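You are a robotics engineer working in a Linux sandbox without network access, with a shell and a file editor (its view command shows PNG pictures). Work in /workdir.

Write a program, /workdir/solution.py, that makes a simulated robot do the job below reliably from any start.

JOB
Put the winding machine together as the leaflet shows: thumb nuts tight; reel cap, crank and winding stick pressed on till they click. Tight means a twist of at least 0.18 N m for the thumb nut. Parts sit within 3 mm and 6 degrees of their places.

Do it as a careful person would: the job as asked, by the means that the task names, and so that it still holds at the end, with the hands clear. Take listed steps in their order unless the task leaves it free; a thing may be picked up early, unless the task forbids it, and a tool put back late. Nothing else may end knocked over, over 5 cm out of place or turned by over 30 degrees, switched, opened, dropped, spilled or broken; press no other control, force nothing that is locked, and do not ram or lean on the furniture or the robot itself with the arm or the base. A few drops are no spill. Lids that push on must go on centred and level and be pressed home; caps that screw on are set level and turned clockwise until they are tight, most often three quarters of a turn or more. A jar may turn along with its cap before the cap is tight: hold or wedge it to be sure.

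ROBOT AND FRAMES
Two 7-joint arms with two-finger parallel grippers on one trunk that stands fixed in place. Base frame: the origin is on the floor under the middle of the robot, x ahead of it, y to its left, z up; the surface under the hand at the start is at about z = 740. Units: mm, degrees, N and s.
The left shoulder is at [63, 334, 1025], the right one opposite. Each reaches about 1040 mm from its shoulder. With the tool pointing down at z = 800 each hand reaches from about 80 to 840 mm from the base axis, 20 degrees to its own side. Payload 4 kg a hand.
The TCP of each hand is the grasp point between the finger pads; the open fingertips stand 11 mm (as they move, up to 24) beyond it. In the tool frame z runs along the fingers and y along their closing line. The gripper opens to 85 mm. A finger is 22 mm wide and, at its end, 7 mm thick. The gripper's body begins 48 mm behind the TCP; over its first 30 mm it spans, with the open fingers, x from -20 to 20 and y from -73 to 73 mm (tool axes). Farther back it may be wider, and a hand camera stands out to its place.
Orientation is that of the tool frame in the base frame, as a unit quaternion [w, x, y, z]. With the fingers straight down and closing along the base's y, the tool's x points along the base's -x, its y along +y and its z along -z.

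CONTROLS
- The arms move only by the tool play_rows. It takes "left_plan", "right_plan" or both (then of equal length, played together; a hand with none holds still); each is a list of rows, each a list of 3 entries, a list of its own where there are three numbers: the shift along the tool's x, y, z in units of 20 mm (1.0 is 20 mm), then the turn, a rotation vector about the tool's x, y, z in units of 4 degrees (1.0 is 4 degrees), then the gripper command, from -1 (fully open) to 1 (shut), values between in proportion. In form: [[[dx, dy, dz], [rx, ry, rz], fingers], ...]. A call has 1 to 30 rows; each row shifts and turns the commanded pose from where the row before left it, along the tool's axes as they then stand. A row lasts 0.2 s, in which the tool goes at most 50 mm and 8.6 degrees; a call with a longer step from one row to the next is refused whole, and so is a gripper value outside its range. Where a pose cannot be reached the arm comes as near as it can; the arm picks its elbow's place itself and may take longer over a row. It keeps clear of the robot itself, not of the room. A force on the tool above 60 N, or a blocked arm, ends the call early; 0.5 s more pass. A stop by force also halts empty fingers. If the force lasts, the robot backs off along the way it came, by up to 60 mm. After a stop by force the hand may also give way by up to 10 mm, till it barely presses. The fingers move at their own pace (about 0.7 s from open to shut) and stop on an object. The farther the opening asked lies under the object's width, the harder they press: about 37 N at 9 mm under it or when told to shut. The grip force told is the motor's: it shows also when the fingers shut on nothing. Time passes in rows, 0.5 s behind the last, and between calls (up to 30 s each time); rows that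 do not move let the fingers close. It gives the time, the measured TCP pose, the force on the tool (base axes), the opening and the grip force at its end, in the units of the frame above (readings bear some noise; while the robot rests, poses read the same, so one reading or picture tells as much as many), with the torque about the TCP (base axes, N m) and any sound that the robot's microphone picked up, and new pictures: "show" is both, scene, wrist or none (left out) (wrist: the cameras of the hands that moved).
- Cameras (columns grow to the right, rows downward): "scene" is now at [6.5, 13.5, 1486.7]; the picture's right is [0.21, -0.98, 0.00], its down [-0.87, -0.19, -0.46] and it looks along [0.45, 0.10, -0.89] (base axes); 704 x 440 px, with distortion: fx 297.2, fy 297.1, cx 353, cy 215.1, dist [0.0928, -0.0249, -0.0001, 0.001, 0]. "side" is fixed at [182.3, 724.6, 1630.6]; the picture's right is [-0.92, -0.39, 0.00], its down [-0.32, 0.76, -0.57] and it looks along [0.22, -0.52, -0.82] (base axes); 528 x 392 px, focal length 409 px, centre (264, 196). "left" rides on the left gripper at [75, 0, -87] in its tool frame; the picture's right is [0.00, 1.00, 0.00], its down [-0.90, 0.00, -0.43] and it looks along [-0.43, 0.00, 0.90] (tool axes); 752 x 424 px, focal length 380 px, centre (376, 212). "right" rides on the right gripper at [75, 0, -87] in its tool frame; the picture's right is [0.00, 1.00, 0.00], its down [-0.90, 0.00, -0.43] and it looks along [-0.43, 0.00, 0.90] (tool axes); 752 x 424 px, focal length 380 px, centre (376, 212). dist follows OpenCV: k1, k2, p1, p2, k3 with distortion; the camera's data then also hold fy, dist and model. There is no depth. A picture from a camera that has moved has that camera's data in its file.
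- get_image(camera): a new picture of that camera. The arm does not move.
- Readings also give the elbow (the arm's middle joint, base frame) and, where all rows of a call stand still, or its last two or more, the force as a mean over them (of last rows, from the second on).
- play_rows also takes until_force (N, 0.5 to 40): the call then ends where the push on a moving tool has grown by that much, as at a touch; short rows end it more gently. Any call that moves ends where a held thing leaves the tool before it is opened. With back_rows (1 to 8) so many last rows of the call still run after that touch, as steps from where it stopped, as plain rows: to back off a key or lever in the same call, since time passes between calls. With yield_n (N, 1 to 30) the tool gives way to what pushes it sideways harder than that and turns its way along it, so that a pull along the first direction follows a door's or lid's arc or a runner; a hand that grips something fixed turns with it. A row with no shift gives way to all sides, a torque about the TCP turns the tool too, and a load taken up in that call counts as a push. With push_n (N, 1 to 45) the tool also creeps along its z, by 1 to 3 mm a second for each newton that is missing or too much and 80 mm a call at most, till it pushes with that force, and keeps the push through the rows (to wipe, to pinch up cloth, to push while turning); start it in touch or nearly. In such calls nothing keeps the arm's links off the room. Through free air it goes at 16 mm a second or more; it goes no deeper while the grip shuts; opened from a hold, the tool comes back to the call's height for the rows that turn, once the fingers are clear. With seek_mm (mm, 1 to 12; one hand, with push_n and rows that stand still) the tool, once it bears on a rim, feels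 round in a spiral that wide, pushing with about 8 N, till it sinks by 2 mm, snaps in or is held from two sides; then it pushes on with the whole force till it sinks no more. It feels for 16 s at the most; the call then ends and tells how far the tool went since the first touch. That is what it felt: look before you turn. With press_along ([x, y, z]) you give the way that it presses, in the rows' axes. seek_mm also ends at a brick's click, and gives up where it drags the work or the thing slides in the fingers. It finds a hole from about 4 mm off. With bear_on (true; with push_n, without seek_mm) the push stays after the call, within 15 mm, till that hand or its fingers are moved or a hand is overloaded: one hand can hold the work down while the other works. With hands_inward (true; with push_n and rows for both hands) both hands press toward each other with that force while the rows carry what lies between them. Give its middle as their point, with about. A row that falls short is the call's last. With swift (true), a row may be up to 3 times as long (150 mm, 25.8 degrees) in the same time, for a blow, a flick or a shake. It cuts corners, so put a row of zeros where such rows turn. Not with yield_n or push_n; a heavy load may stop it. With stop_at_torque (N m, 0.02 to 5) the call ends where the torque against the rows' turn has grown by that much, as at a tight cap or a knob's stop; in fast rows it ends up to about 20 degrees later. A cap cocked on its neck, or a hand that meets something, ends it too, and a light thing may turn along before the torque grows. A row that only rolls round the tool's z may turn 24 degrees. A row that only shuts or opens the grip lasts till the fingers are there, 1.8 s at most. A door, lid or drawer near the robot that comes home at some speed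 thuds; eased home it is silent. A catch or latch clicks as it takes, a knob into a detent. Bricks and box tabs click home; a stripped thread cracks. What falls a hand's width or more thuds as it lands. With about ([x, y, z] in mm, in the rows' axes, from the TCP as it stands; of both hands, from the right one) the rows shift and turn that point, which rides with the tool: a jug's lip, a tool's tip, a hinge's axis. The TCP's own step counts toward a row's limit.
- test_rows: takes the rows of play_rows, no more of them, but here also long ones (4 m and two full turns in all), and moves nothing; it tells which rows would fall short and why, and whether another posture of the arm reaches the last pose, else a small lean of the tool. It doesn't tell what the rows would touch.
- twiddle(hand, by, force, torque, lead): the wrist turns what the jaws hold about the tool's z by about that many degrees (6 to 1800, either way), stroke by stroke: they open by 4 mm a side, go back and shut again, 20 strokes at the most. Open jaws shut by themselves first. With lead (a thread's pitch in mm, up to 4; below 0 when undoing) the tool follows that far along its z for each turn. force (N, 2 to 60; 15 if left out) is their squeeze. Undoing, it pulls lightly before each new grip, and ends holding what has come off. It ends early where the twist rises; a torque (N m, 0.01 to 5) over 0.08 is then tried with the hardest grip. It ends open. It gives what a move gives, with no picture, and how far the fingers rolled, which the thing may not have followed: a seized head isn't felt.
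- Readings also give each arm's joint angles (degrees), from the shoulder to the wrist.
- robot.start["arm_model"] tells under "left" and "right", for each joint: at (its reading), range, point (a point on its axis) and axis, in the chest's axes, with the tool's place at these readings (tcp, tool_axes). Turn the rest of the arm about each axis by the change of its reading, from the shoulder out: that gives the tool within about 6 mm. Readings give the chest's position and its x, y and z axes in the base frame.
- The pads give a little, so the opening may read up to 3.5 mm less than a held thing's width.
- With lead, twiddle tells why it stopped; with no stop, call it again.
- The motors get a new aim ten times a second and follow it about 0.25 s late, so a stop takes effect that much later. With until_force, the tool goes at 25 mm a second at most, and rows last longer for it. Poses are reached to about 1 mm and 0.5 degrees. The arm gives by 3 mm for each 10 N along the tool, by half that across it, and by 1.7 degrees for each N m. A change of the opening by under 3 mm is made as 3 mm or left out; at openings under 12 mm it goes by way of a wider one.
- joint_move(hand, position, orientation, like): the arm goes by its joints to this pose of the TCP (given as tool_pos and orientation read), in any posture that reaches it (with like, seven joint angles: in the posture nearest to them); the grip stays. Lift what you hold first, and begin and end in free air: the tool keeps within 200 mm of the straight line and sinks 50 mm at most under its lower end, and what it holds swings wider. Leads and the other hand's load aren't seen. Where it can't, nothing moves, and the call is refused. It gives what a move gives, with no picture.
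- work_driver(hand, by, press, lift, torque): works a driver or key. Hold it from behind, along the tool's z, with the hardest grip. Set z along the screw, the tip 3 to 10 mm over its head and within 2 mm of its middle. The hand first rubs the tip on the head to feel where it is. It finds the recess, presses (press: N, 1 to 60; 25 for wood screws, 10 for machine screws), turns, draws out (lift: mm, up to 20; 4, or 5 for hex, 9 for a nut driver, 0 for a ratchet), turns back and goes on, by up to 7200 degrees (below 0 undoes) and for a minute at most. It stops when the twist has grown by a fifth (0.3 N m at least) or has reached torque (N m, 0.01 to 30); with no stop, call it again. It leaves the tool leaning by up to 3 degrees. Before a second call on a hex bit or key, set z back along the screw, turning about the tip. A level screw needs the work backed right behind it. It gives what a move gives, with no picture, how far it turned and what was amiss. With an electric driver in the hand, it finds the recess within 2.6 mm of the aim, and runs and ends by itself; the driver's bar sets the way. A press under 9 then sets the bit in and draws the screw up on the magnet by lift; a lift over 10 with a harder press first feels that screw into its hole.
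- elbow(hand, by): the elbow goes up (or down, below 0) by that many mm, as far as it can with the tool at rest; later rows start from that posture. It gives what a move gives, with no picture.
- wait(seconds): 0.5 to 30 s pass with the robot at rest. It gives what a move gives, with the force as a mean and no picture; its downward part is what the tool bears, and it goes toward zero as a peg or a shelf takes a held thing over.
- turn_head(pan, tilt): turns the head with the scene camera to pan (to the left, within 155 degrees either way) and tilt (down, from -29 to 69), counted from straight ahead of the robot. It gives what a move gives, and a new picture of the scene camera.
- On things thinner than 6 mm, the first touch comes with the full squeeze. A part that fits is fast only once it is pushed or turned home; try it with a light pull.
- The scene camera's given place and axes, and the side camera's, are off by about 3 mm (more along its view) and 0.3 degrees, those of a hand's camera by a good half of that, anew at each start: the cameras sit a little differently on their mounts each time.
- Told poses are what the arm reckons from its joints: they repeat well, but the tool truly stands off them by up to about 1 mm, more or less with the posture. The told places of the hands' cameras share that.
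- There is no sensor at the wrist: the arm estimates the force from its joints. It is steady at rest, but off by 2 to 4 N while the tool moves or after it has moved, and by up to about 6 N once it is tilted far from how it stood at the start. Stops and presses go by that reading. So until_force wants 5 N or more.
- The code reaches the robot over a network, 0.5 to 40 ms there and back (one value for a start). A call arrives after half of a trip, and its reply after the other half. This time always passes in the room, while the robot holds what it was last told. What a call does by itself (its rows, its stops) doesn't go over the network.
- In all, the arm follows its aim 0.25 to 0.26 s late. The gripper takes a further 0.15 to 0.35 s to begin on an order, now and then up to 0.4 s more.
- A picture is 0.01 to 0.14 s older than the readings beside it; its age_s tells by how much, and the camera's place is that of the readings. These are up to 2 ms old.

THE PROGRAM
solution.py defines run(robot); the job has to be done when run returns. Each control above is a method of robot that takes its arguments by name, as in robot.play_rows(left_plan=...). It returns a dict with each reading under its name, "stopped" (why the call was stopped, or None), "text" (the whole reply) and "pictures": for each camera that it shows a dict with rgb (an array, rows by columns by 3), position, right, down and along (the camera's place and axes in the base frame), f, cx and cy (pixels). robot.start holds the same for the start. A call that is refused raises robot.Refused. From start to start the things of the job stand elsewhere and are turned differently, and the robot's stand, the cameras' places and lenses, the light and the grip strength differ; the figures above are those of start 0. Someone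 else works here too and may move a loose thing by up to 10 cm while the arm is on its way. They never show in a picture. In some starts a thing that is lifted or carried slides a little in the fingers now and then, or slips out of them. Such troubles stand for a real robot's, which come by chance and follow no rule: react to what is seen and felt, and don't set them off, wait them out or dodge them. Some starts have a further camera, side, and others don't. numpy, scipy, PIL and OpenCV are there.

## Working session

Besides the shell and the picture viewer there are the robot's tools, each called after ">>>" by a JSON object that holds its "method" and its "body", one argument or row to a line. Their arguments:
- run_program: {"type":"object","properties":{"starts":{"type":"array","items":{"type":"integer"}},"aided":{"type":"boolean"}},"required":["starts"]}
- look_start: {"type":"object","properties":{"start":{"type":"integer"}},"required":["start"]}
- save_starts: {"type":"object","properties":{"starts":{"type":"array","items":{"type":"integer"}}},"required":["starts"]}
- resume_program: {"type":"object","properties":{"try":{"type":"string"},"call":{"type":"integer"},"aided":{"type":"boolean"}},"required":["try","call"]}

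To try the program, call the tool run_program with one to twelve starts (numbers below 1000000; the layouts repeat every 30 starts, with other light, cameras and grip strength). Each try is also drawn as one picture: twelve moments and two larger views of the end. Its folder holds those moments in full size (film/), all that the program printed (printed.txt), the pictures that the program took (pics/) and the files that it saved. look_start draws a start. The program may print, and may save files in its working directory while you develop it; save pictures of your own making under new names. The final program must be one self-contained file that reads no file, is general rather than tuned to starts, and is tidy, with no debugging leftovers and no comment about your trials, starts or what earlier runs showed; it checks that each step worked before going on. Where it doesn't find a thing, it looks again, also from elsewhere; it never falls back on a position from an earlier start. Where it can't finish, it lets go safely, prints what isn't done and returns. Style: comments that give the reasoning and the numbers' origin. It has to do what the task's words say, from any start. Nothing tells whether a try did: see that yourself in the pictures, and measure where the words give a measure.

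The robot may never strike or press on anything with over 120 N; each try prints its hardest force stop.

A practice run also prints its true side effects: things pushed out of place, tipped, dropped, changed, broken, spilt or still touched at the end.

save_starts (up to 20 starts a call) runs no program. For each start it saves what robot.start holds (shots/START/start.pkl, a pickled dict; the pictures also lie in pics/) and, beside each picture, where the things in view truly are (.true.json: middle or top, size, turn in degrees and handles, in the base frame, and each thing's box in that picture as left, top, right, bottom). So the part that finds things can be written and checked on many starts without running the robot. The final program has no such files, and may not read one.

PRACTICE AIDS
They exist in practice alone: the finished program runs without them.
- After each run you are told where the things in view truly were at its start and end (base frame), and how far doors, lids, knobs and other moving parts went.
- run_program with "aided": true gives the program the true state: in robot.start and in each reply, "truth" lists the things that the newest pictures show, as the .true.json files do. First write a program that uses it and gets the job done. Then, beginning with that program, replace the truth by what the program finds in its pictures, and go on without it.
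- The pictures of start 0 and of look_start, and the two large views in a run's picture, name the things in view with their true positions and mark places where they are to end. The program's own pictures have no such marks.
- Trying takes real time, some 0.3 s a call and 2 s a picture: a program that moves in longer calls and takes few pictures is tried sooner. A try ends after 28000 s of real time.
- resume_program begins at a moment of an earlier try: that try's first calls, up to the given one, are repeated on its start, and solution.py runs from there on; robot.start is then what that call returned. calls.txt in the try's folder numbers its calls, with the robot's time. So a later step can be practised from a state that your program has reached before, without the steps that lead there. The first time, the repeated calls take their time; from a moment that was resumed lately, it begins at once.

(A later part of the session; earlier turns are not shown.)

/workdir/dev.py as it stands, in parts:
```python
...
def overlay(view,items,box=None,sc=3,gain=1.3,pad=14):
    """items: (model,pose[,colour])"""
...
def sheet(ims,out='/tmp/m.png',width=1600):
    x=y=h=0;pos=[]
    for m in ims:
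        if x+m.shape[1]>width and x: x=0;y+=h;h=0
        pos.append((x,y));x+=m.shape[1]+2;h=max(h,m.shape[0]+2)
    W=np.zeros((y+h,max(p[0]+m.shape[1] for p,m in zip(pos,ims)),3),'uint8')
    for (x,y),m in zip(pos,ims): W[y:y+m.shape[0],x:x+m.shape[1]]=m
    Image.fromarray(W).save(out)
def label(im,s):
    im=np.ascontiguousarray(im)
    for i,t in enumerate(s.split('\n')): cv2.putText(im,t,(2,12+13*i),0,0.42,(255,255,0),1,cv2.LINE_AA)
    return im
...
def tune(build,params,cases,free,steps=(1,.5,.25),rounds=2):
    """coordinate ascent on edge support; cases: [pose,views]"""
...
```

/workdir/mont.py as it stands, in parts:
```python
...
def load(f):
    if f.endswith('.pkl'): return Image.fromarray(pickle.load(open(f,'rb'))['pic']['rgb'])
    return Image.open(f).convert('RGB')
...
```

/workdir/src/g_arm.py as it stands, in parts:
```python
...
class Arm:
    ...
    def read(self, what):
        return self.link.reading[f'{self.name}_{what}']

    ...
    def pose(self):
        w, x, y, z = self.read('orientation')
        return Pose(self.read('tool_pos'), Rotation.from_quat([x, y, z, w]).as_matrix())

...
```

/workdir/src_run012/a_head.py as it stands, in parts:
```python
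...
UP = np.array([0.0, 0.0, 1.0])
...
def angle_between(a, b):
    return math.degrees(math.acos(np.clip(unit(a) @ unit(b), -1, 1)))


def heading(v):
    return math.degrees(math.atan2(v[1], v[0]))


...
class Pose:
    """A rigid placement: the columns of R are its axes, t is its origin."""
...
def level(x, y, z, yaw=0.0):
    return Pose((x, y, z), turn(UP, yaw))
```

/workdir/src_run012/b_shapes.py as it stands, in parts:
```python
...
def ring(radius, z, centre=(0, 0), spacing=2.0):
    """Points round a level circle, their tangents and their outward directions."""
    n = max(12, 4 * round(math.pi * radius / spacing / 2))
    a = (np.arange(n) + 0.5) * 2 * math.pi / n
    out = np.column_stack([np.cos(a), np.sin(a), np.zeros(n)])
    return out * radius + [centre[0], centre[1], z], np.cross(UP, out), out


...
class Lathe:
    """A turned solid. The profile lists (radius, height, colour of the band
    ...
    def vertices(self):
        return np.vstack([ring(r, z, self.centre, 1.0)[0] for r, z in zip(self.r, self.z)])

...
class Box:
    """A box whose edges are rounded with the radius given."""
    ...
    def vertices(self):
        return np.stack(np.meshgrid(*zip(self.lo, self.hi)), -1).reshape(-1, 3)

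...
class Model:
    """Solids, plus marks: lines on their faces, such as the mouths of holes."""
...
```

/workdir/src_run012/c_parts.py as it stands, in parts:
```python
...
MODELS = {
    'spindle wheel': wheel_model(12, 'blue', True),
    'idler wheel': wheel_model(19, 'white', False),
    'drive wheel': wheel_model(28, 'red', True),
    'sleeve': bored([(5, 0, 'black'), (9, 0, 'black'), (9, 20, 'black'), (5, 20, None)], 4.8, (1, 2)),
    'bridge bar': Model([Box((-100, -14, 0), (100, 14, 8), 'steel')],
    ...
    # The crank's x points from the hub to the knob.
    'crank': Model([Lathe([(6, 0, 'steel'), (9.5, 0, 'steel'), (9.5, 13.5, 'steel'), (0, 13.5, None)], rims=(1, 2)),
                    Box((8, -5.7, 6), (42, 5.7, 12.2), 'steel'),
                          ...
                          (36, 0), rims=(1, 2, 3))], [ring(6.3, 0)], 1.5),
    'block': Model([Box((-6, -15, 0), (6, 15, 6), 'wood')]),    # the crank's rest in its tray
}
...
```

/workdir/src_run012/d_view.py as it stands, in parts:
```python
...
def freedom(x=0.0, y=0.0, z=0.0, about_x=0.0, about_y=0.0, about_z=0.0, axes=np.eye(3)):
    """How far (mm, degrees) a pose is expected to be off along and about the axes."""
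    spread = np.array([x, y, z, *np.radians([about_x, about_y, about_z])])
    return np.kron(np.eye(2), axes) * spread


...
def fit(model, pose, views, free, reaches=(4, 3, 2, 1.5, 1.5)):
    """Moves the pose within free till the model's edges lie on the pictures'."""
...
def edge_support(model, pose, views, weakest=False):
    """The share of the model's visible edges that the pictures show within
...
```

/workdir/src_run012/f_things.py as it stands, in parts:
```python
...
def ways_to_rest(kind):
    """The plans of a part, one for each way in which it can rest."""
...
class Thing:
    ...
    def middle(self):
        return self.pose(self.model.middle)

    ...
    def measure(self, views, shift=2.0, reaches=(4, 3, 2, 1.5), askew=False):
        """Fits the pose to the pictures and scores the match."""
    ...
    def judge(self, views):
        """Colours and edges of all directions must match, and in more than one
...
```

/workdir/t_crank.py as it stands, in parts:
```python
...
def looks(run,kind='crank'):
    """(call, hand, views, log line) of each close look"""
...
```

>>> {"method": "resume_program", "body": {
  "try": "013_start139",
  "call": 547,
  "aided": true
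}}

```text
start 139: the program ran to its end; ended at 1527 s after 56 calls; force stops 1, the hardest at 111 N; side effects: none; picture: runs/014_start139/film.png
truly, at the start (base frame, mm): drive wheel middle [442.0, -365.0, 768.0], turned -90.0 degrees; idler wheel middle [390.0, -442.0, 747.0], turned -115.0 degrees; spindle wheel middle [442.0, -215.0, 768.0], turned -90.0 degrees; spacer sleeve middle [534.0, 280.0, 755.0], turned -91.0 degrees; spacer sleeve middle [532.0, 220.0, 755.0], turned -91.0 degrees; bridge bar middle [532.0, -290.0, 761.0], turned -90.0 degrees; tension disc middle [434.0, 470.0, 744.0], turned 91.0 degrees; tension disc middle [467.0, 221.0, 749.0], turned -91.0 degrees; tension spring middle [407.0, 223.0, 753.0], turned -91.0 degrees; strip reel middle [516.0, 370.0, 758.0], turned -91.0 degrees; guide roller middle [409.0, 283.0, 757.0], turned -91.0 degrees; thumb nut middle [335.0, 323.0, 752.0], turned -66.0 degrees; thumb nut middle [334.0, 410.0, 752.0], turned 1.0 degrees; thumb nut middle [347.0, 225.0, 752.0], turned -91.0 degrees; reel cap middle [520.0, 468.0, 748.0], turned -101.0 degrees; hand crank middle [329.0, -350.0, 754.0], turned 120.0 degrees
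truly, at the end (base frame, mm): drive wheel middle [507.0, -64.0, 777.0], turned -84.0 degrees; idler wheel middle [507.0, -16.0, 760.0], turned -115.0 degrees; spindle wheel middle [507.0, 15.0, 776.0], turned -91.0 degrees; spacer sleeve middle [507.0, -111.0, 760.0], turned -143.0 degrees; spacer sleeve middle [506.0, 61.0, 760.0], turned -97.0 degrees; bridge bar middle [507.0, -24.0, 774.0], turned -90.0 degrees; tension disc middle [438.0, 46.0, 754.0], turned 91.0 degrees; tension disc middle [439.0, 46.0, 762.0], turned -91.0 degrees; tension spring middle [438.0, 46.0, 774.0], turned -62.0 degrees; strip reel middle [452.0, 116.0, 763.0], turned -91.0 degrees; guide roller middle [435.0, -19.0, 762.0], turned -91.0 degrees; thumb nut middle [507.0, -111.0, 785.0], turned -31.0 degrees; thumb nut middle [438.0, 46.0, 788.0], turned -65.0 degrees; thumb nut middle [506.0, 61.0, 785.0], turned -106.0 degrees; reel cap middle [451.0, 116.0, 786.0], turned -101.0 degrees; hand crank middle [508.0, -81.0, 808.0], turned -85.0 degrees
.1  4.3] 0.0 drive [75.1 30.3 26. ] t0 y-84.0 | idler [27.1 30.4 10. ] t0 y-115.0 | bridge [35.1 30.4 24. ] t0 y-90.0 | hand [91.1 32.2 59. ] t0 y-85.0
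p25 0 [-2.8 -4.  24.8] 0.0 drive [75.1 30.3 26. ] t1 y-84.0 | idler [27.1 30.4 10. ] t0 y-115.0 | bridge [35.1 30.4 24. ] t0 y-90.0 | hand [91.1 32.2 59. ] t1 y-85.0
p35 1 [-3.2 -3.8 36.1] 0.0 drive [75.1 30.3 26. ] t0 y-84.0 | idler [27.1 30.4 10. ] t0 y-115.0 | bridge [35.1 30.4 24. ] t0 y-90.0 | hand [91.1 32.2 58. ] t1 y-85.0
ease [ 1.4 -0.7  5. ] 0.0 drive [76.1 29.3 27. ] t3 y-84.0 | idler [27.1 30.4 10. ] t0 y-115.0 | bridge [35.1 30.4 24. ] t0 y-90.0 | hand [93.1 29.2 58. ] t3 y-85.0
up [ 0.  -1.3 -1.3] 0.0 drive [76.1 30.3 27. ] t3 y-84.0 | idler [27.1 30.4 10. ] t0 y-115.0 | bridge [35.1 30.4 24. ] t0 y-90.0 | hand [94.1 32.2 58. ] t3 y-85.0
wait [ 0.1 -1.5 -1.7] 0.0 drive [76.1 30.3 27. ] t3 y-84.0 | idler [27.1 30.4 10. ] t0 y-115.0 | bridge [35.1 30.4 24. ] t0 y-90.0 | hand [94.1 32.2 58. ] t3 y-85.0
around [-1.   0.2  0.4] 28.8 drive [76.1 30.3 27. ] t3 y-84.0 | idler [27.1 30.4 10. ] t0 y-115.0 | bridge [35.1 30.4 24. ] t0 y-90.0 | hand [94.1 32.2 58. ] t3 y-85.0
grip [-0.8  0.3  0.2] 20.0 drive [76.1 30.3 27. ] t3 y-84.0 | idler [27.1 30.4 10. ] t0 y-115.0 | bridge [35.1 30.4 24. ] t0 y-90.0 | hand [94.1 33.2 58. ] t3 y-84.0
open [-0.7  0.6 -0.3] 28.8 drive [76.1 30.3 27. ] t3 y-84.0 | idler [27.1 30.4 10. ] t0 y-115.0 | bridge [35.1 30.4 24. ] t0 y-90.0 | hand [94.1 32.2 58. ] t3 y-84.0
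up [ 0.5 -0.8 -0.3] 28.8 drive [76.1 30.3 27. ] t3 y-84.0 | idler [27.1 30.4 10. ] t0 y-115.0 | bridge [35.1 30.4 24. ] t0 y-90.0 | hand [94.1 32.2 58. ] t3 y-84.0
slack 37.25461953987135
around knob [-0.7  0.4  1. ] 23.9 drive [76.1 30.3 27. ] t3 y-84.0 | idler [27.1 30.4 10. ] t0 y-115.0 | bridge [35.1 30.4 24. ] t0 y-90.0 | hand [94.1 32.2 58. ] t3 y-84.0
grip [-0.8  0.7  1. ] 14.7 drive [75.1 30.3 27. ] t1 y-84.0 | idler [27.1 30.4 10. ] t0 y-115.0 | bridge [35.1 30.4 24. ] t0 y-90.0 | hand [93.1 32.2 58. ] t1 y-85.0
open [-0.5  0.8  0.8] 24.4 drive [75.1 30.3 27. ] t0 y-84.0 | idler [27.1 30.4 10. ] t0 y-115.0 | bridge [35.1 30.4 24. ] t0 y-90.0 | hand [92.1 31.2 58. ] t0 y-85.0
up [-0.7  0.7  0.7] 24.4 drive [75.1 30.3 27. ] t0 y-84.0 | idler [27.1 30.4 10. ] t0 y-115.0 | bridge [35.1 30.4 24. ] t0 y-90.0 | hand [92.1 31.2 58. ] t0 y-85.0
wait [-0.8  0.9  0.5] 24.4 drive [75.1 30.3 27. ] t0 y-84.0 | idler [27.1 30.4 10. ] t0 y-115.0 | bridge [35.1 30.4 24. ] t0 y-90.0 | hand [92.1 31.2 58. ] t0 y-85.0
```

```bash
cd /workdir && cat runs/014_start139/printed.txt | head -8 | cut -c1-220; ls /tmp/crank*.pkl; nproc; grep -h 'seen' runs/013_*/log.txt | grep -i 'TRUE  wheel' | tail -24 | cut -c1-120; sed -n '/> crank/,/> stick/p' runs/013_start137/log.txt | grep -v astray | cut -c1-170
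```

```text
nominal [92.25 30.   59.  ]
start [-1.2 -0.6  2.2] 20.0 drive [75.1 30.3 27. ] t0 y-84.0 | idler [27.1 30.4 10. ] t0 y-115.0 | bridge [35.1 30.4 24. ] t0 y-90.0 | hand [91.1 31.2 60. ] t1 y-85.0
p16 [-4.3 -1.5 16.8] 20.0 drive [75.1 30.3 26. ] t0 y-84.0 | idler [27.1 30.4 10. ] t0 y-115.0 | bridge [35.1 30.4 24. ] t0 y-90.0 | hand [91.1 32.2 59. ] t0 y-85.0
ease [-1.6 -0.2  4.8] 20.0 drive [75.1 30.3 26. ] t0 y-84.0 | idler [27.1 30.4 10. ] t0 y-115.0 | bridge [35.1 30.4 24. ] t0 y-90.0 | hand [91.1 32.2 59. ] t0 y-85.0
open [-1.8 -0.6  1.6] 28.8 drive [75.1 30.3 27. ] t0 y-84.0 | idler [27.1 30.4 10. ] t0 y-115.0 | bridge [35.1 30.4 24. ] t0 y-90.0 | hand [91.1 32.2 59. ] t0 y-85.0
up [ 0.4 -2.1  0.6] 28.8 drive [75.1 30.3 27. ] t0 y-84.0 | idler [27.1 30.4 10. ] t0 y-115.0 | bridge [35.1 30.4 24. ] t0 y-90.0 | hand [91.1 32.2 59. ] t0 y-85.0
touch [-0.8 -1.1  4.3] 0.0 drive [75.1 30.3 26. ] t0 y-84.0 | idler [27.1 30.4 10. ] t0 y-115.0 | bridge [35.1 30.4 24. ] t0 y-90.0 | hand [91.1 32.2 59. ] t0 y-85.0
p25 0 [-2.8 -4.  24.8] 0.0 drive [75.1 30.3 26. ] t1 y-84.0 | idler [27.1 30.4 10. ] t0 y-115.0 | bridge [35.1 30.4 24. ] t0 y-90.0 | hand [91.1 32.2 59. ] t1 y-85.0
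/tmp/crank0.pkl
/tmp/crank1.pkl
2
  58  seen [ 0.5  0.5 -1.3] -0.0 0.83 0.48 seat TRUE  wheel [ 0.5 -0.8 -0.7] 
  77  seen [ 0.1  0.6 -1.3] -0.0 0.84 0.76 seat TRUE  wheel [ 0.7 -0.1  0.2] 
  99  seen [ 0.5  0.3 -1.7] -0.0 0.79 0.57 seat TRUE  wheel [ 0.4 -0.8 -0.5] 
 584  seen [ 0.  -0.6  0.2] 0.0 0.89 0.51 seat TRUE  wheel [ -0.1  -1.6 -48.3] 
  58  seen [ 0.2 -0.2 -0.4] -0.0 0.78 0.6 seat TRUE  wheel [ 0.3  0.1 -0.4] 
  78  seen [ 0.2  0.1 -2.1] 0.0 0.79 0.78 seat TRUE  wheel [ 0.7 -1.3 -0.1] 
  97  seen [ 0.6 -0.  -2.1] -0.0 0.77 0.54 seat TRUE  wheel [ 0.8 -1.8 -0.7] 
 518  seen [-0.2  0.4  1. ] 0.0 0.82 0.74 seat TRUE  wheel [  0.3   0.2 -48.3] 
  54  seen [ 0.2 -0.2 -1.1] -0.0 0.84 0.43 seat TRUE  wheel [ 1.3  0.4 -0.4] 
  78  seen [ 0.5 -0.5 -1.4] -0.0 0.82 0.74 seat TRUE  wheel [ 1.2 -0.2  0. ] 
  97  seen [ 0.4 -0.  -2.4] -0.0 0.79 0.52 seat TRUE  wheel [ 1.2  0.2 -0.6] 
 522  seen [-0.3  0.2  0.1] -0.0 0.88 0.51 seat TRUE  wheel [  1.    0.3 -48.2] 
  54  seen [ 0.3  0.  -1.8] -0.0 0.77 0.47 seat TRUE  wheel [ 0.9  0.7 -0.5] 
  74  seen [ 0.3 -0.2 -1.6] -0.0 0.82 0.82 seat TRUE  wheel [1.  0.5 0.2] 
  93  seen [ 0.9 -0.8 -2. ] 0.0 0.79 0.54 seat TRUE  wheel [-0.4  0.8 -0.6] 
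 503  seen [ 0.1  0.1 -0.8] 0.0 0.77 0.53 seat TRUE  wheel [  0.9  -0.2 -48.5] 
  54  seen [ 0.6  0.7 -1.4] -0.0 0.73 0.44 seat TRUE  wheel [-0.5  0.1 -0.6] 
  92  seen [ 0.5  0.4 -1.9] 0.0 0.81 0.79 seat TRUE  wheel [-1.5  0.8 -0.2] 
 111  seen [ 1.1  0.3 -1.9] 0.0 0.76 0.5 seat TRUE  wheel [-1.8 -0.6 -0.7] 
 652  seen [-0.9 -0.3  0.8] 0.0 0.86 0.7 seat TRUE  wheel [ -0.6  -1.  -48.2] 
  55  seen [ 0.3 -0.2 -0.9] 0.0 0.79 0.51 seat TRUE  wheel [-1.1  0.2 -0.6] 
  75  seen [ 0.8  0.5 -1.5] -0.0 0.78 0.78 seat TRUE  wheel [-1.1 -0.1 -0.2] 
  98  seen [ 1.2  0.3 -2. ] -0.0 0.79 0.55 seat TRUE  wheel [-1.2 -0.7 -0.9] 
 500  seen [-0.5  0.3  1.9] 0.0 0.66 0.53 seat TRUE  wheel [ -0.9   0.4 -48.2] 
 459 > crank right prepare worth 15.2 tilt 101 hand [ 6.  20.7  6.8] 90 t 1306.0
 464  see 0.48 [0.71, 0.67] [ 0.7 -0.2 -1. ] [-4.8 -2.9  0.1] TRUE  crank [-0.3 -0.4 -0. ] tilt=102 yaw=62.0
 472  grip 14.0 [-2.2  0.   1.3] [0.1 0.  0.1]
 475    slides [0.55 0.5  0.45 0.41] [-1.   0.1 -0.5]
 475    hover 14.0 TRUE  crank [ 0.3 -0.5  0.9] tilt=88 yaw=91.0
 479  down [ 0.3  2.1 -0.2] [-1.   0.1  0.6] stopped in row 5 (right hand): the force on the tool changed by as much as was asked; the commanded pose now l
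 481 > crank right prepare worth 11.2 tilt 90 hand [36.  21.7 37. ] 55 t 1342.0
 485  see 0.56 [0.67, 0.69] [-0.1  1.5 -1.3] [ 0.5  2.6 -0.8] TRUE  crank [ 0.2 -0.7  2.4] tilt=90 yaw=90.0
 485 TROUBLE the crank lies a little otherwise than it was seen
 485 > crank right prepare worth 15.5 tilt 93 hand [ 0.5 23.4  6.8] 90 t 1350.0
 489  see 0.53 [0.72, 0.64] [-0.4 -0.3 -3.7] [10.   1.6 -0.5] TRUE  crank [ 0.5 -0.4  3.7] tilt=90 yaw=90.0
 489 TROUBLE the crank lies a little otherwise than it was seen
 489 > crank right prepare worth 15.1 tilt 94 hand [36.  23.4 25.5] 90 t 1358.4
 493  see 0.44 [0.72, 0.53] [-1.9  1.2 -1.6] [ 5.5  4.  -1.4] TRUE  crank [ 1.9 -1.1  5.1] tilt=90 yaw=90.0
 493 TROUBLE the crank lies a little otherwise than it was seen
 493 > crank right prepare worth 12.2 tilt 98 hand [36.  23.4 22.3] 105 t 1366.0
 497  see 0.5 [0.73, 0.58] [ 0.3 -0.8  2.6] [-6.6  0.6  1.4] TRUE  crank [ 2.  -0.7  4.5] tilt=90 yaw=90.0
 497 TROUBLE the crank lies a little otherwise than it was seen
 497 > crank right prepare worth 13.1 tilt 99 hand [36.  23.4 22.3] 105 t 1372.5
 502  see 0.44 [0.7, 0.59] [ 2.6 -0.9  3. ] [ -9.9 -10.2   2.1] TRUE  crank [-0.3 -0.3  1.2] tilt=90 yaw=90.0
 502 TROUBLE the crank lies a little otherwise than it was seen
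 502 > crank right prepare worth 10.9 tilt 89 hand [36.  22.5 37.6] 55 t 1383.1
 506  see 0.58 [0.65, 0.72] [-0.3  0.5  0.5] [-0.9  2.7 -0.4] TRUE  crank [ 0.  -0.6  1.8] tilt=90 yaw=90.0
 511  grip 14.8 [-2.5  0.6  0. ] [0.4 0.  0. ]
 515    slides [0.64 0.63 0.48 0.31] [ 0.6 -0.5 -0.6]
 515    hover 14.8 TRUE  crank [ 0.2 -1.9  0.4] tilt=2 yaw=-177.0
 519  down [-0.8 -0.4  2.3] [-2.   1.   3.8] stopped in row 4 (right hand): the force on the tool changed by as much as was asked; the commanded pose now l
 521 > crank right direct worth 12.5 tilt 1 hand [ 0.   0.  25.8] 0 t 1418.0
 525  see 0.68 [0.82, 0.75] [-0.9  1.4  0.1] [0.2 3.8 2.2] TRUE  crank [ 0.8 -0.4  0. ] tilt=4 yaw=-177.0
 529  grip 20.0 [-1.7  2.4  0.8] [ 0.5  0.  -0.1]
 532    slides [0.66 0.66 0.44 0.44] [-0.3 -0.4 -0.5]
 532    hover 20.0 TRUE  crank [ 1.   0.1 -0.3] tilt=1 yaw=-88.0
 532  plate [-0.1 -0.1 -0. ] 0.9
 537  down [ 0.4 -0.2  0.7] [-2.5 -0.3  6.2] 
 538   press 16 [ 0.2  0.3 -0.3] [-4.6 -2.2 15.6] 20.0 
 539   ease [-0.8 -0.1  4. ] 20.0 
 546   top [0.5 0.6 0.2] [-0.1 -0.1  2. ]
 547   press 25 [ 1.1  0.7 -0.7] [-5.2 -3.1 25.6] 0.0 
 548    HEARD snap
 548   press 35 [-0.5 -0.7 -1. ] [-5.5 -1.5 35.1] 0.0 heard: snap
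 549   ease [-1.7  1.4  5.1] 0.0 
 553  seen [ 0.4 -0.   0.2] 1.1 0.76 0.67 seat TRUE  crank [ 0.5 -2.  -1. ] tilt=2 yaw=-89.0
 553 > stick right direct worth 13.8 tilt 0 hand [ 0.   0.  26.2] 0 t 1471.5
```

```bash
cd /workdir && cat > t_crank2.py <<'E'
from t_crank import *
cases=pickle.load(open('/tmp/crank0.pkl','rb'))+pickle.load(open('/tmp/crank1.pkl','rb'))
out=[];M=MODELS['crank']
for run in sorted({c[0] for c in cases}):
    LK={l[0]:l for l in looks(run)}
    for c in cases:
        if c[0]==run:
            th=Thing('crank',Pose(c[3],c[4])); V=LK[c[1]][2]; th.judge(V)
            out.append((c,th,V,LK[c[1]][3]))
if __name__=='__main__':
  ims=[]
  for c,th,V,l in out:
    if c[5]>20:
        low=min(th.pose(s.vertices())[:,2].min() for s in M.solids)
        print(c[0][-3:],c[1],c[2],'true',c[5],c[6],'|',round(th.score,2),round(th.tilt),round(heading(th.pose.R[:,0])),'pitch',round(90-angle_between(th.pose.R[:,0],UP),1),th.middle.round(1),'low',round(low,1))
        if c[0][-3:] in('137','162','139') and len(ims)<16: ims+=[label(overlay(v,[(M,th.pose)],sc=2.2),f'{c[0][-3:]} {c[1]} {th.score:.2f}') for v in V]
  sheet(ims)
E
python3 t_crank2.py
```

```text
120 392 right true 90 -69.0 | 0.48 93 -70 pitch -3.5 [ 303.1 -347.   754.2] low 745.2
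120 414 left true 90 -30.0 | 0.56 92 -30 pitch -4.7 [ 3.618e+02 -4.000e-01  7.480e+02] low 738.8
121 410 right true 90 121.0 | 0.44 90 122 pitch -10.1 [ 543.5 -470.2  751.3] low 740.9
121 414 right true 90 121.0 | 0.45 91 123 pitch -4.7 [ 543.6 -469.6  753.6] low 744.6
121 432 right true 90 -179.0 | 0.52 91 -178 pitch -5.0 [564.3 -37.8 748.2] low 739.2
124 391 right true 90 -114.0 | 0.55 93 -115 pitch 3.6 [ 371.5 -454.8  751.5] low 741.2
124 411 left true 90 -88.0 | 0.45 98 -89 pitch 0.1 [411.6 -40.5 748.3] low 739.3
125 376 right true 90 -179.0 | 0.52 91 -178 pitch -2.1 [ 495.9 -288.2  754.1] low 745.3
125 399 left true 90 -89.0 | 0.58 91 -90 pitch -6.5 [ 592.4 -181.1  754.7] low 745.2
126 399 right true 90 -175.0 | 0.53 91 -174 pitch -2.5 [ 401.5 -436.8  748.8] low 740.2
126 418 left true 90 -90.0 | 0.54 88 -90 pitch -7.4 [411.5 -49.7 747.4] low 737.9
128 398 right true 90 -31.0 | 0.47 91 -31 pitch -3.5 [ 396.5 -202.1  753.1] low 744.6
131 441 right true 90 96.0 | 0.46 89 96 pitch -4.2 [ 518.8 -404.   753.2] low 744.7
129 445 right true 90 -101.0 | 0.51 91 -101 pitch -4.1 [ 451.  -362.6  754.5] low 745.9
129 468 left true 90 -91.0 | 0.5 92 -91 pitch -2.5 [ 526.6 -202.2  753.1] low 744.5
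130 423 right true 90 -81.0 | 0.58 91 -82 pitch -1.4 [ 417.8 -330.1  753.9] low 744.9
130 448 left true 90 -90.0 | 0.52 88 -90 pitch -7.5 [462.2 -49.7 746.8] low 737.2
130 453 right true 90 -90.0 | 0.59 91 -91 pitch 3.0 [462.4 -50.2 746.1] low 735.7
130 476 left true 90 -90.0 | 0.51 88 -91 pitch -8.0 [462.3 -49.6 746.7] low 737.0
134 445 right true 90 -113.0 | 0.53 91 -113 pitch -3.1 [ 411.8 -483.5  753.5] low 745.0
134 464 left true 90 -89.0 | 0.53 93 -89 pitch -2.0 [462.3 -88.5 748.4] low 739.8
135 472 right true 90 35.0 | 0.51 91 35 pitch -6.5 [ 440.3 -446.3  754.6] low 745.1
137 464 right true 102 62.0 | 0.61 102 62 pitch 1.4 [ 375.4 -247.5  754.5] low 744.7
137 485 right true 90 90.0 | 0.55 92 89 pitch -1.7 [ 481.8 -117.4  750.7] low 741.9
137 489 right true 90 90.0 | 0.54 90 89 pitch 4.6 [ 482.  -117.7  750.4] low 739.4
137 493 right true 90 90.0 | 0.45 98 88 pitch 6.3 [ 480.1 -117.3  749.1] low 738.5
137 497 right true 90 90.0 | 0.55 93 90 pitch -3.3 [ 481.3 -117.6  753. ] low 744.2
137 502 right true 90 90.0 | 0.33 84 91 pitch -12.9 [ 482.6 -117.6  750.2] low 737.8
137 506 right true 90 90.0 | 0.59 89 90 pitch -3.5 [ 482.2 -117.3  750.8] low 742.1
138 482 right true 90 162.0 | 0.49 92 161 pitch -3.9 [ 604.5 -498.   748.1] low 739.2
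138 506 left true 90 -90.0 | 0.51 88 -90 pitch -4.3 [562.2 -39.  746.9] low 738.1
139 511 left true 90 120.0 | 0.26 90 121 pitch -7.8 [ 325.  -340.5  754.5] low 744.9
140 423 right true 90 165.0 | 0.43 92 165 pitch -4.4 [ 488.8 -199.6  753.9] low 745.0
140 445 left true 90 -89.0 | 0.04 92 -89 pitch 4.8 [ 554.9 -234.1  752.3] low 741.6
141 427 right true 90 -43.0 | 0.43 90 -42 pitch -3.8 [ 366.5 -335.3  754.9] low 746.4
141 448 right true 90 0.0 | 0.53 94 -1 pitch 0.1 [411.8  -1.3 745.5] low 736.3
141 452 right true 90 0.0 | 0.46 93 -1 pitch -2.3 [411.8  -1.4 744.8] low 736.1
142 415 right true 90 -67.0 | 0.44 92 -67 pitch -5.7 [ 425.5 -359.4  752.8] low 743.4
142 433 right true 90 1.0 | 0.58 92 1 pitch -4.8 [462.  -50.8 746.8] low 737.8
162 440 right true 100 43.0 | 0.41 98 42 pitch 5.8 [ 330.9 -422.4  753.3] low 742.8
162 563 right true 100 43.0 | 0.38 97 43 pitch 0.6 [ 329.7 -423.   753.2] low 744.2
162 582 left true 90 89.0 | 0.54 94 89 pitch -3.8 [ 362.6 -100.5  747.7] low 738.5
```

View /tmp/m.png

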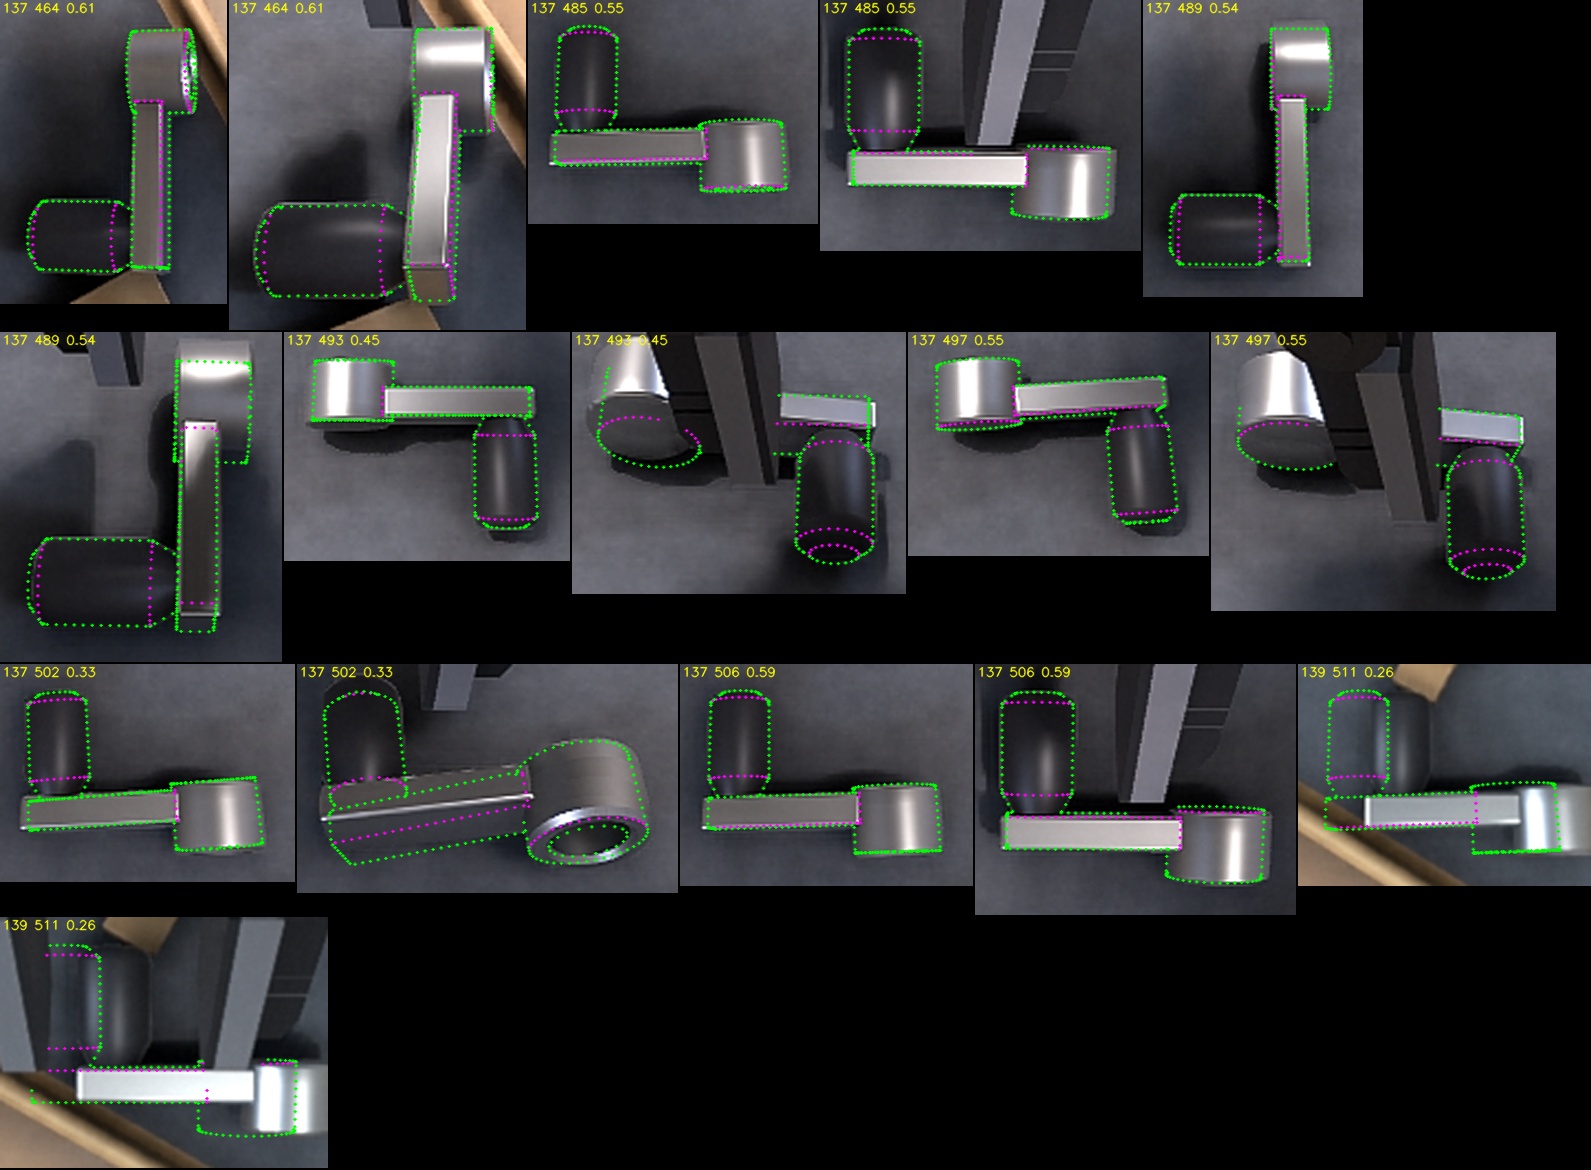

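```bash
cd /workdir && cat > t_crank3.py <<'E'
from t_crank2 import *
def build(hr=10,hh=14,aw=5.7,a0=6,a1=12.2,ae=42,kx=36,kr=7.5,k0=4.5,k1=16.5,k2=34,k3=4.5,kh=36,br=6.3):
    return Model([Lathe([(6, 0, 'steel'), (hr, 0, 'steel'), (hr, hh, 'steel'), (0, hh, None)], rims=(1, 2)),
                    Box((8, -aw, a0), (ae, aw, a1), 'steel'),
                    Lathe([(k0, a1, 'black'), (kr, k1, 'black'), (kr, k2, 'black'), (k3, kh, 'black'), (0, kh, None)],
                          (kx, 0), rims=(1, 2, 3))], [ring(br, 0)], 1.5)
C=[]
for c,th,V,l in out:
    if th.score<.4: continue
    if c[5]==90:
        st=min((p.stance for p in ways_to_rest('crank')),key=lambda s:angle_between(s.R[2],th.pose.R[2]))
        fl=745 if abs(th.middle[1])>100 and th.middle[2]>750 else 740
        C.append([level(*th.middle[:2],fl+.5,heading(th.pose.R[:,0]))@st,V])
print(len(C))
st=[[th.pose,V] for c,th,V,l in out if c[5]<20 and th.score>.5][::2]
print(len(st))
import inspect
p0={k:v.default for k,v in inspect.signature(build).parameters.items()}
C=C[int(sys.argv[1])::2]+st[int(sys.argv[1])::2]
tune(build,p0,C,freedom(2,2,.3,0.2,0.2,3),steps=(.5,.25),rounds=1)
E
(OMP_NUM_THREADS=1 python3 t_crank3.py 0 > /tmp/o0 2>&1 & OMP_NUM_THREADS=1 python3 t_crank3.py 1 >/tmp/o1 2>&1; wait); cat /tmp/o0 /tmp/o1
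```

```text
36
10
0.5 0.663 {'hr': 9.5, 'hh': 13.0, 'aw': 5.7, 'a0': 6.5, 'a1': 12.2, 'ae': 43.0, 'kx': 36, 'kr': 7.0, 'k0': 4.5, 'k1': 16.5, 'k2': 34.5, 'k3': 3.5, 'kh': 36, 'br': 6.3}
0.25 0.687 {'hr': 9.75, 'hh': 13.0, 'aw': 5.95, 'a0': 6.5, 'a1': 12.2, 'ae': 42.75, 'kx': 36, 'kr': 7.25, 'k0': 4.25, 'k1': 17.25, 'k2': 34.5, 'k3': 3.75, 'kh': 35.75, 'br': 6.05}
36
10
0.5 0.683 {'hr': 9.5, 'hh': 13.0, 'aw': 5.7, 'a0': 6, 'a1': 12.2, 'ae': 42.5, 'kx': 36, 'kr': 7.0, 'k0': 4.5, 'k1': 16.5, 'k2': 34, 'k3': 3.0, 'kh': 35.5, 'br': 6.3}
0.25 0.71 {'hr': 9.75, 'hh': 13.0, 'aw': 5.95, 'a0': 5.75, 'a1': 11.95, 'ae': 42.75, 'kx': 36, 'kr': 7.0, 'k0': 4.75, 'k1': 16.5, 'k2': 34, 'k3': 2.5, 'kh': 35.5, 'br': 6.3}
```

```bash
cd /workdir && python3 - <<'E'
import re
s=open('src/c_parts.py').read()
old=s[s.index("    'crank': Model("):s.index("    'block':")]
new="""    'crank': Model([Lathe([(6, 0, 'steel'), (9.7, 0, 'steel'), (9.7, 13.2, 'steel'), (0, 13.2, None)], rims=(1, 2)),
                    Box((8, -6, 6), (42.7, 6, 12.2), 'steel'),
                    Lathe([(4.5, 12.2, 'black'), (7.1, 16.5, 'black'), (7.1, 34, 'black'), (3.3, 35.7, 'black'),
                           (0, 35.7, None)], (36, 0), rims=(1, 2, 3))], [ring(6.2, 0)], 1.5),
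"""
open('src/c_parts.py','w').write(s.replace(old,new))
E
cat > t_crank4.py <<'E'
from t_crank2 import *
rng=np.random.default_rng(1)
for c,th,V,l in out:
    if th.score<.3 or c[5]<20: continue
    st=min((p.stance for p in ways_to_rest('crank')),key=lambda s:angle_between(s.R[2],th.pose.R[2]))
    fl=745 if abs(th.middle[1])>100 and th.middle[2]>749 else 740
    r=level(*th.middle[:2],fl,heading(th.pose.R[:,0]))@st
    a=Thing('crank',fit(M,r,V,freedom(3,3,.5,0,0,3),(8,5,3,2,1.5))).judge(V)
    b=Thing('crank',a.pose).measure(V,2,(4,3,2,1.5))
    d=Thing('crank',th.pose).measure(V,3,(8,5,3,2,1.5))
    f=lambda t:f'{t.score:.2f} e{edge_support(M,t.pose,V):.2f} t{t.tilt:.0f} p{90-angle_between(t.pose.R[:,0],UP):.0f} z{t.middle[2]-fl:.1f}'
    print(c[0][-3:],c[1],c[5],'|',f(a),'|',f(b),'|',f(d))
E
python3 t_crank4.py
```

```text
120 392 90 | 0.44 e0.62 t90 p-4 z8.9 | 0.46 e0.68 t92 p-3 z8.9 | 0.48 e0.69 t92 p-4 z9.0
120 414 90 | 0.55 e0.67 t90 p-4 z8.4 | 0.54 e0.67 t91 p-2 z8.0 | 0.55 e0.69 t93 p-1 z7.9
121 410 90 | 0.42 e0.65 t90 p-4 z7.9 | 0.40 e0.66 t91 p-4 z7.8 | 0.42 e0.67 t97 p-3 z6.4
121 414 90 | 0.36 e0.65 t90 p-4 z8.5 | 0.40 e0.66 t90 p-5 z8.5 | 0.38 e0.67 t96 p-2 z6.6
121 432 90 | 0.48 e0.68 t90 p-4 z8.4 | 0.52 e0.70 t90 p-5 z8.4 | 0.51 e0.68 t91 p-5 z8.1
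124 391 90 | 0.47 e0.71 t90 p-4 z9.0 | 0.47 e0.73 t91 p-4 z8.8 | 0.49 e0.69 t92 p3 z6.5
124 411 90 | 0.53 e0.66 t90 p-4 z9.1 | 0.51 e0.65 t92 p-4 z8.6 | 0.47 e0.66 t96 p-3 z7.7
125 376 90 | 0.60 e0.75 t90 p-4 z9.0 | 0.54 e0.74 t90 p-4 z9.1 | 0.54 e0.74 t90 p-4 z9.1
125 399 90 | 0.55 e0.67 t90 p-4 z8.9 | 0.51 e0.67 t90 p-3 z9.3 | 0.51 e0.67 t91 p-3 z9.4
126 399 90 | 0.57 e0.70 t90 p-4 z9.0 | 0.46 e0.71 t91 p-4 z8.9 | 0.47 e0.71 t91 p-4 z8.9
126 418 90 | 0.54 e0.64 t90 p-4 z8.2 | 0.57 e0.69 t94 p-2 z7.9 | 0.58 e0.69 t94 p-3 z7.6
128 398 90 | 0.45 e0.63 t90 p-4 z8.4 | 0.44 e0.64 t95 p-3 z7.5 | 0.44 e0.64 t95 p-3 z7.5
131 441 90 | 0.51 e0.62 t90 p-4 z8.1 | 0.51 e0.63 t89 p-5 z8.2 | 0.50 e0.59 t90 p-3 z8.4
129 445 90 | 0.41 e0.65 t90 p-4 z9.1 | 0.47 e0.67 t91 p-3 z9.3 | 0.47 e0.67 t91 p-4 z9.3
129 468 90 | 0.47 e0.62 t90 p-4 z8.7 | 0.48 e0.69 t87 p-5 z9.0 | 0.44 e0.63 t91 p-4 z8.9
130 423 90 | 0.55 e0.71 t90 p-4 z9.4 | 0.56 e0.72 t90 p-5 z9.6 | 0.56 e0.71 t91 p-4 z9.0
130 448 90 | 0.53 e0.64 t90 p-4 z8.2 | 0.51 e0.66 t88 p-5 z7.6 | 0.49 e0.66 t94 p-3 z6.6
130 453 90 | 0.59 e0.73 t90 p-4 z8.8 | 0.57 e0.74 t91 p-4 z8.9 | 0.58 e0.72 t90 p3 z6.1
130 476 90 | 0.46 e0.59 t90 p-4 z8.6 | 0.48 e0.62 t92 p-2 z8.1 | 0.49 e0.62 t92 p-2 z7.6
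134 445 90 | 0.51 e0.75 t90 p-4 z8.4 | 0.50 e0.76 t91 p-3 z8.2 | 0.50 e0.76 t91 p-3 z8.1
134 464 90 | 0.57 e0.70 t90 p-4 z8.4 | 0.57 e0.73 t88 p-5 z8.3 | 0.57 e0.72 t88 p-5 z8.3
135 472 90 | 0.48 e0.63 t90 p-4 z9.2 | 0.49 e0.65 t91 p-0 z9.9 | 0.49 e0.65 t91 p-1 z10.0
137 464 102 | 0.43 e0.64 t90 p-4 z9.1 | 0.45 e0.69 t95 p-1 z9.7 | 0.56 e0.71 t96 p-0 z9.3
137 485 90 | 0.56 e0.69 t90 p-4 z7.6 | 0.57 e0.73 t93 p-3 z6.3 | 0.58 e0.73 t93 p-2 z5.6
137 489 90 | 0.61 e0.72 t90 p-4 z8.7 | 0.60 e0.72 t90 p-5 z8.7 | 0.57 e0.67 t90 p5 z5.4
137 493 90 | 0.53 e0.73 t90 p-4 z8.8 | 0.55 e0.74 t90 p-5 z9.0 | 0.47 e0.69 t98 p1 z5.4
137 497 90 | 0.51 e0.72 t90 p-4 z8.8 | 0.50 e0.73 t90 p-5 z9.1 | 0.49 e0.69 t96 p2 z5.9
137 502 90 | 0.55 e0.69 t90 p-4 z8.0 | 0.55 e0.71 t89 p-5 z8.0 | 0.56 e0.72 t89 p-6 z7.9
137 506 90 | 0.53 e0.70 t90 p-4 z8.0 | 0.57 e0.71 t91 p-5 z7.6 | 0.56 e0.71 t91 p-4 z6.9
138 482 90 | 0.48 e0.61 t90 p-4 z8.6 | 0.46 e0.65 t93 p-3 z8.6 | 0.45 e0.67 t93 p-3 z8.6
138 506 90 | 0.49 e0.66 t90 p-4 z8.2 | 0.50 e0.70 t88 p-3 z7.3 | 0.51 e0.70 t88 p-4 z7.0
140 423 90 | 0.47 e0.68 t90 p-4 z8.6 | 0.48 e0.71 t92 p-5 z8.6 | 0.47 e0.71 t92 p-4 z8.6
141 427 90 | 0.40 e0.70 t90 p-4 z9.5 | 0.40 e0.69 t90 p-4 z9.5 | 0.39 e0.69 t90 p-4 z9.6
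141 448 90 | 0.47 e0.64 t90 p-4 z7.1 | 0.46 e0.66 t91 p-5 z5.7 | 0.54 e0.69 t93 p-0 z5.3
141 452 90 | 0.43 e0.57 t90 p-4 z8.0 | 0.45 e0.68 t94 p-2 z5.4 | 0.43 e0.68 t93 p-1 z4.9
142 415 90 | 0.51 e0.68 t90 p-4 z7.7 | 0.54 e0.71 t91 p-6 z7.7 | 0.55 e0.72 t91 p-6 z7.7
142 433 90 | 0.54 e0.67 t90 p-4 z7.7 | 0.55 e0.68 t91 p-2 z7.3 | 0.56 e0.69 t92 p-3 z7.2
162 440 100 | 0.30 e0.48 t90 p-4 z9.7 | 0.39 e0.54 t93 p-3 z9.7 | 0.41 e0.56 t98 p6 z7.9
162 563 100 | 0.34 e0.49 t90 p-4 z9.6 | 0.37 e0.54 t87 p-7 z9.5 | 0.41 e0.59 t98 p0 z9.8
162 582 90 | 0.51 e0.64 t90 p-4 z8.8 | 0.54 e0.66 t88 p-5 z9.0 | 0.52 e0.65 t89 p-5 z8.8
```

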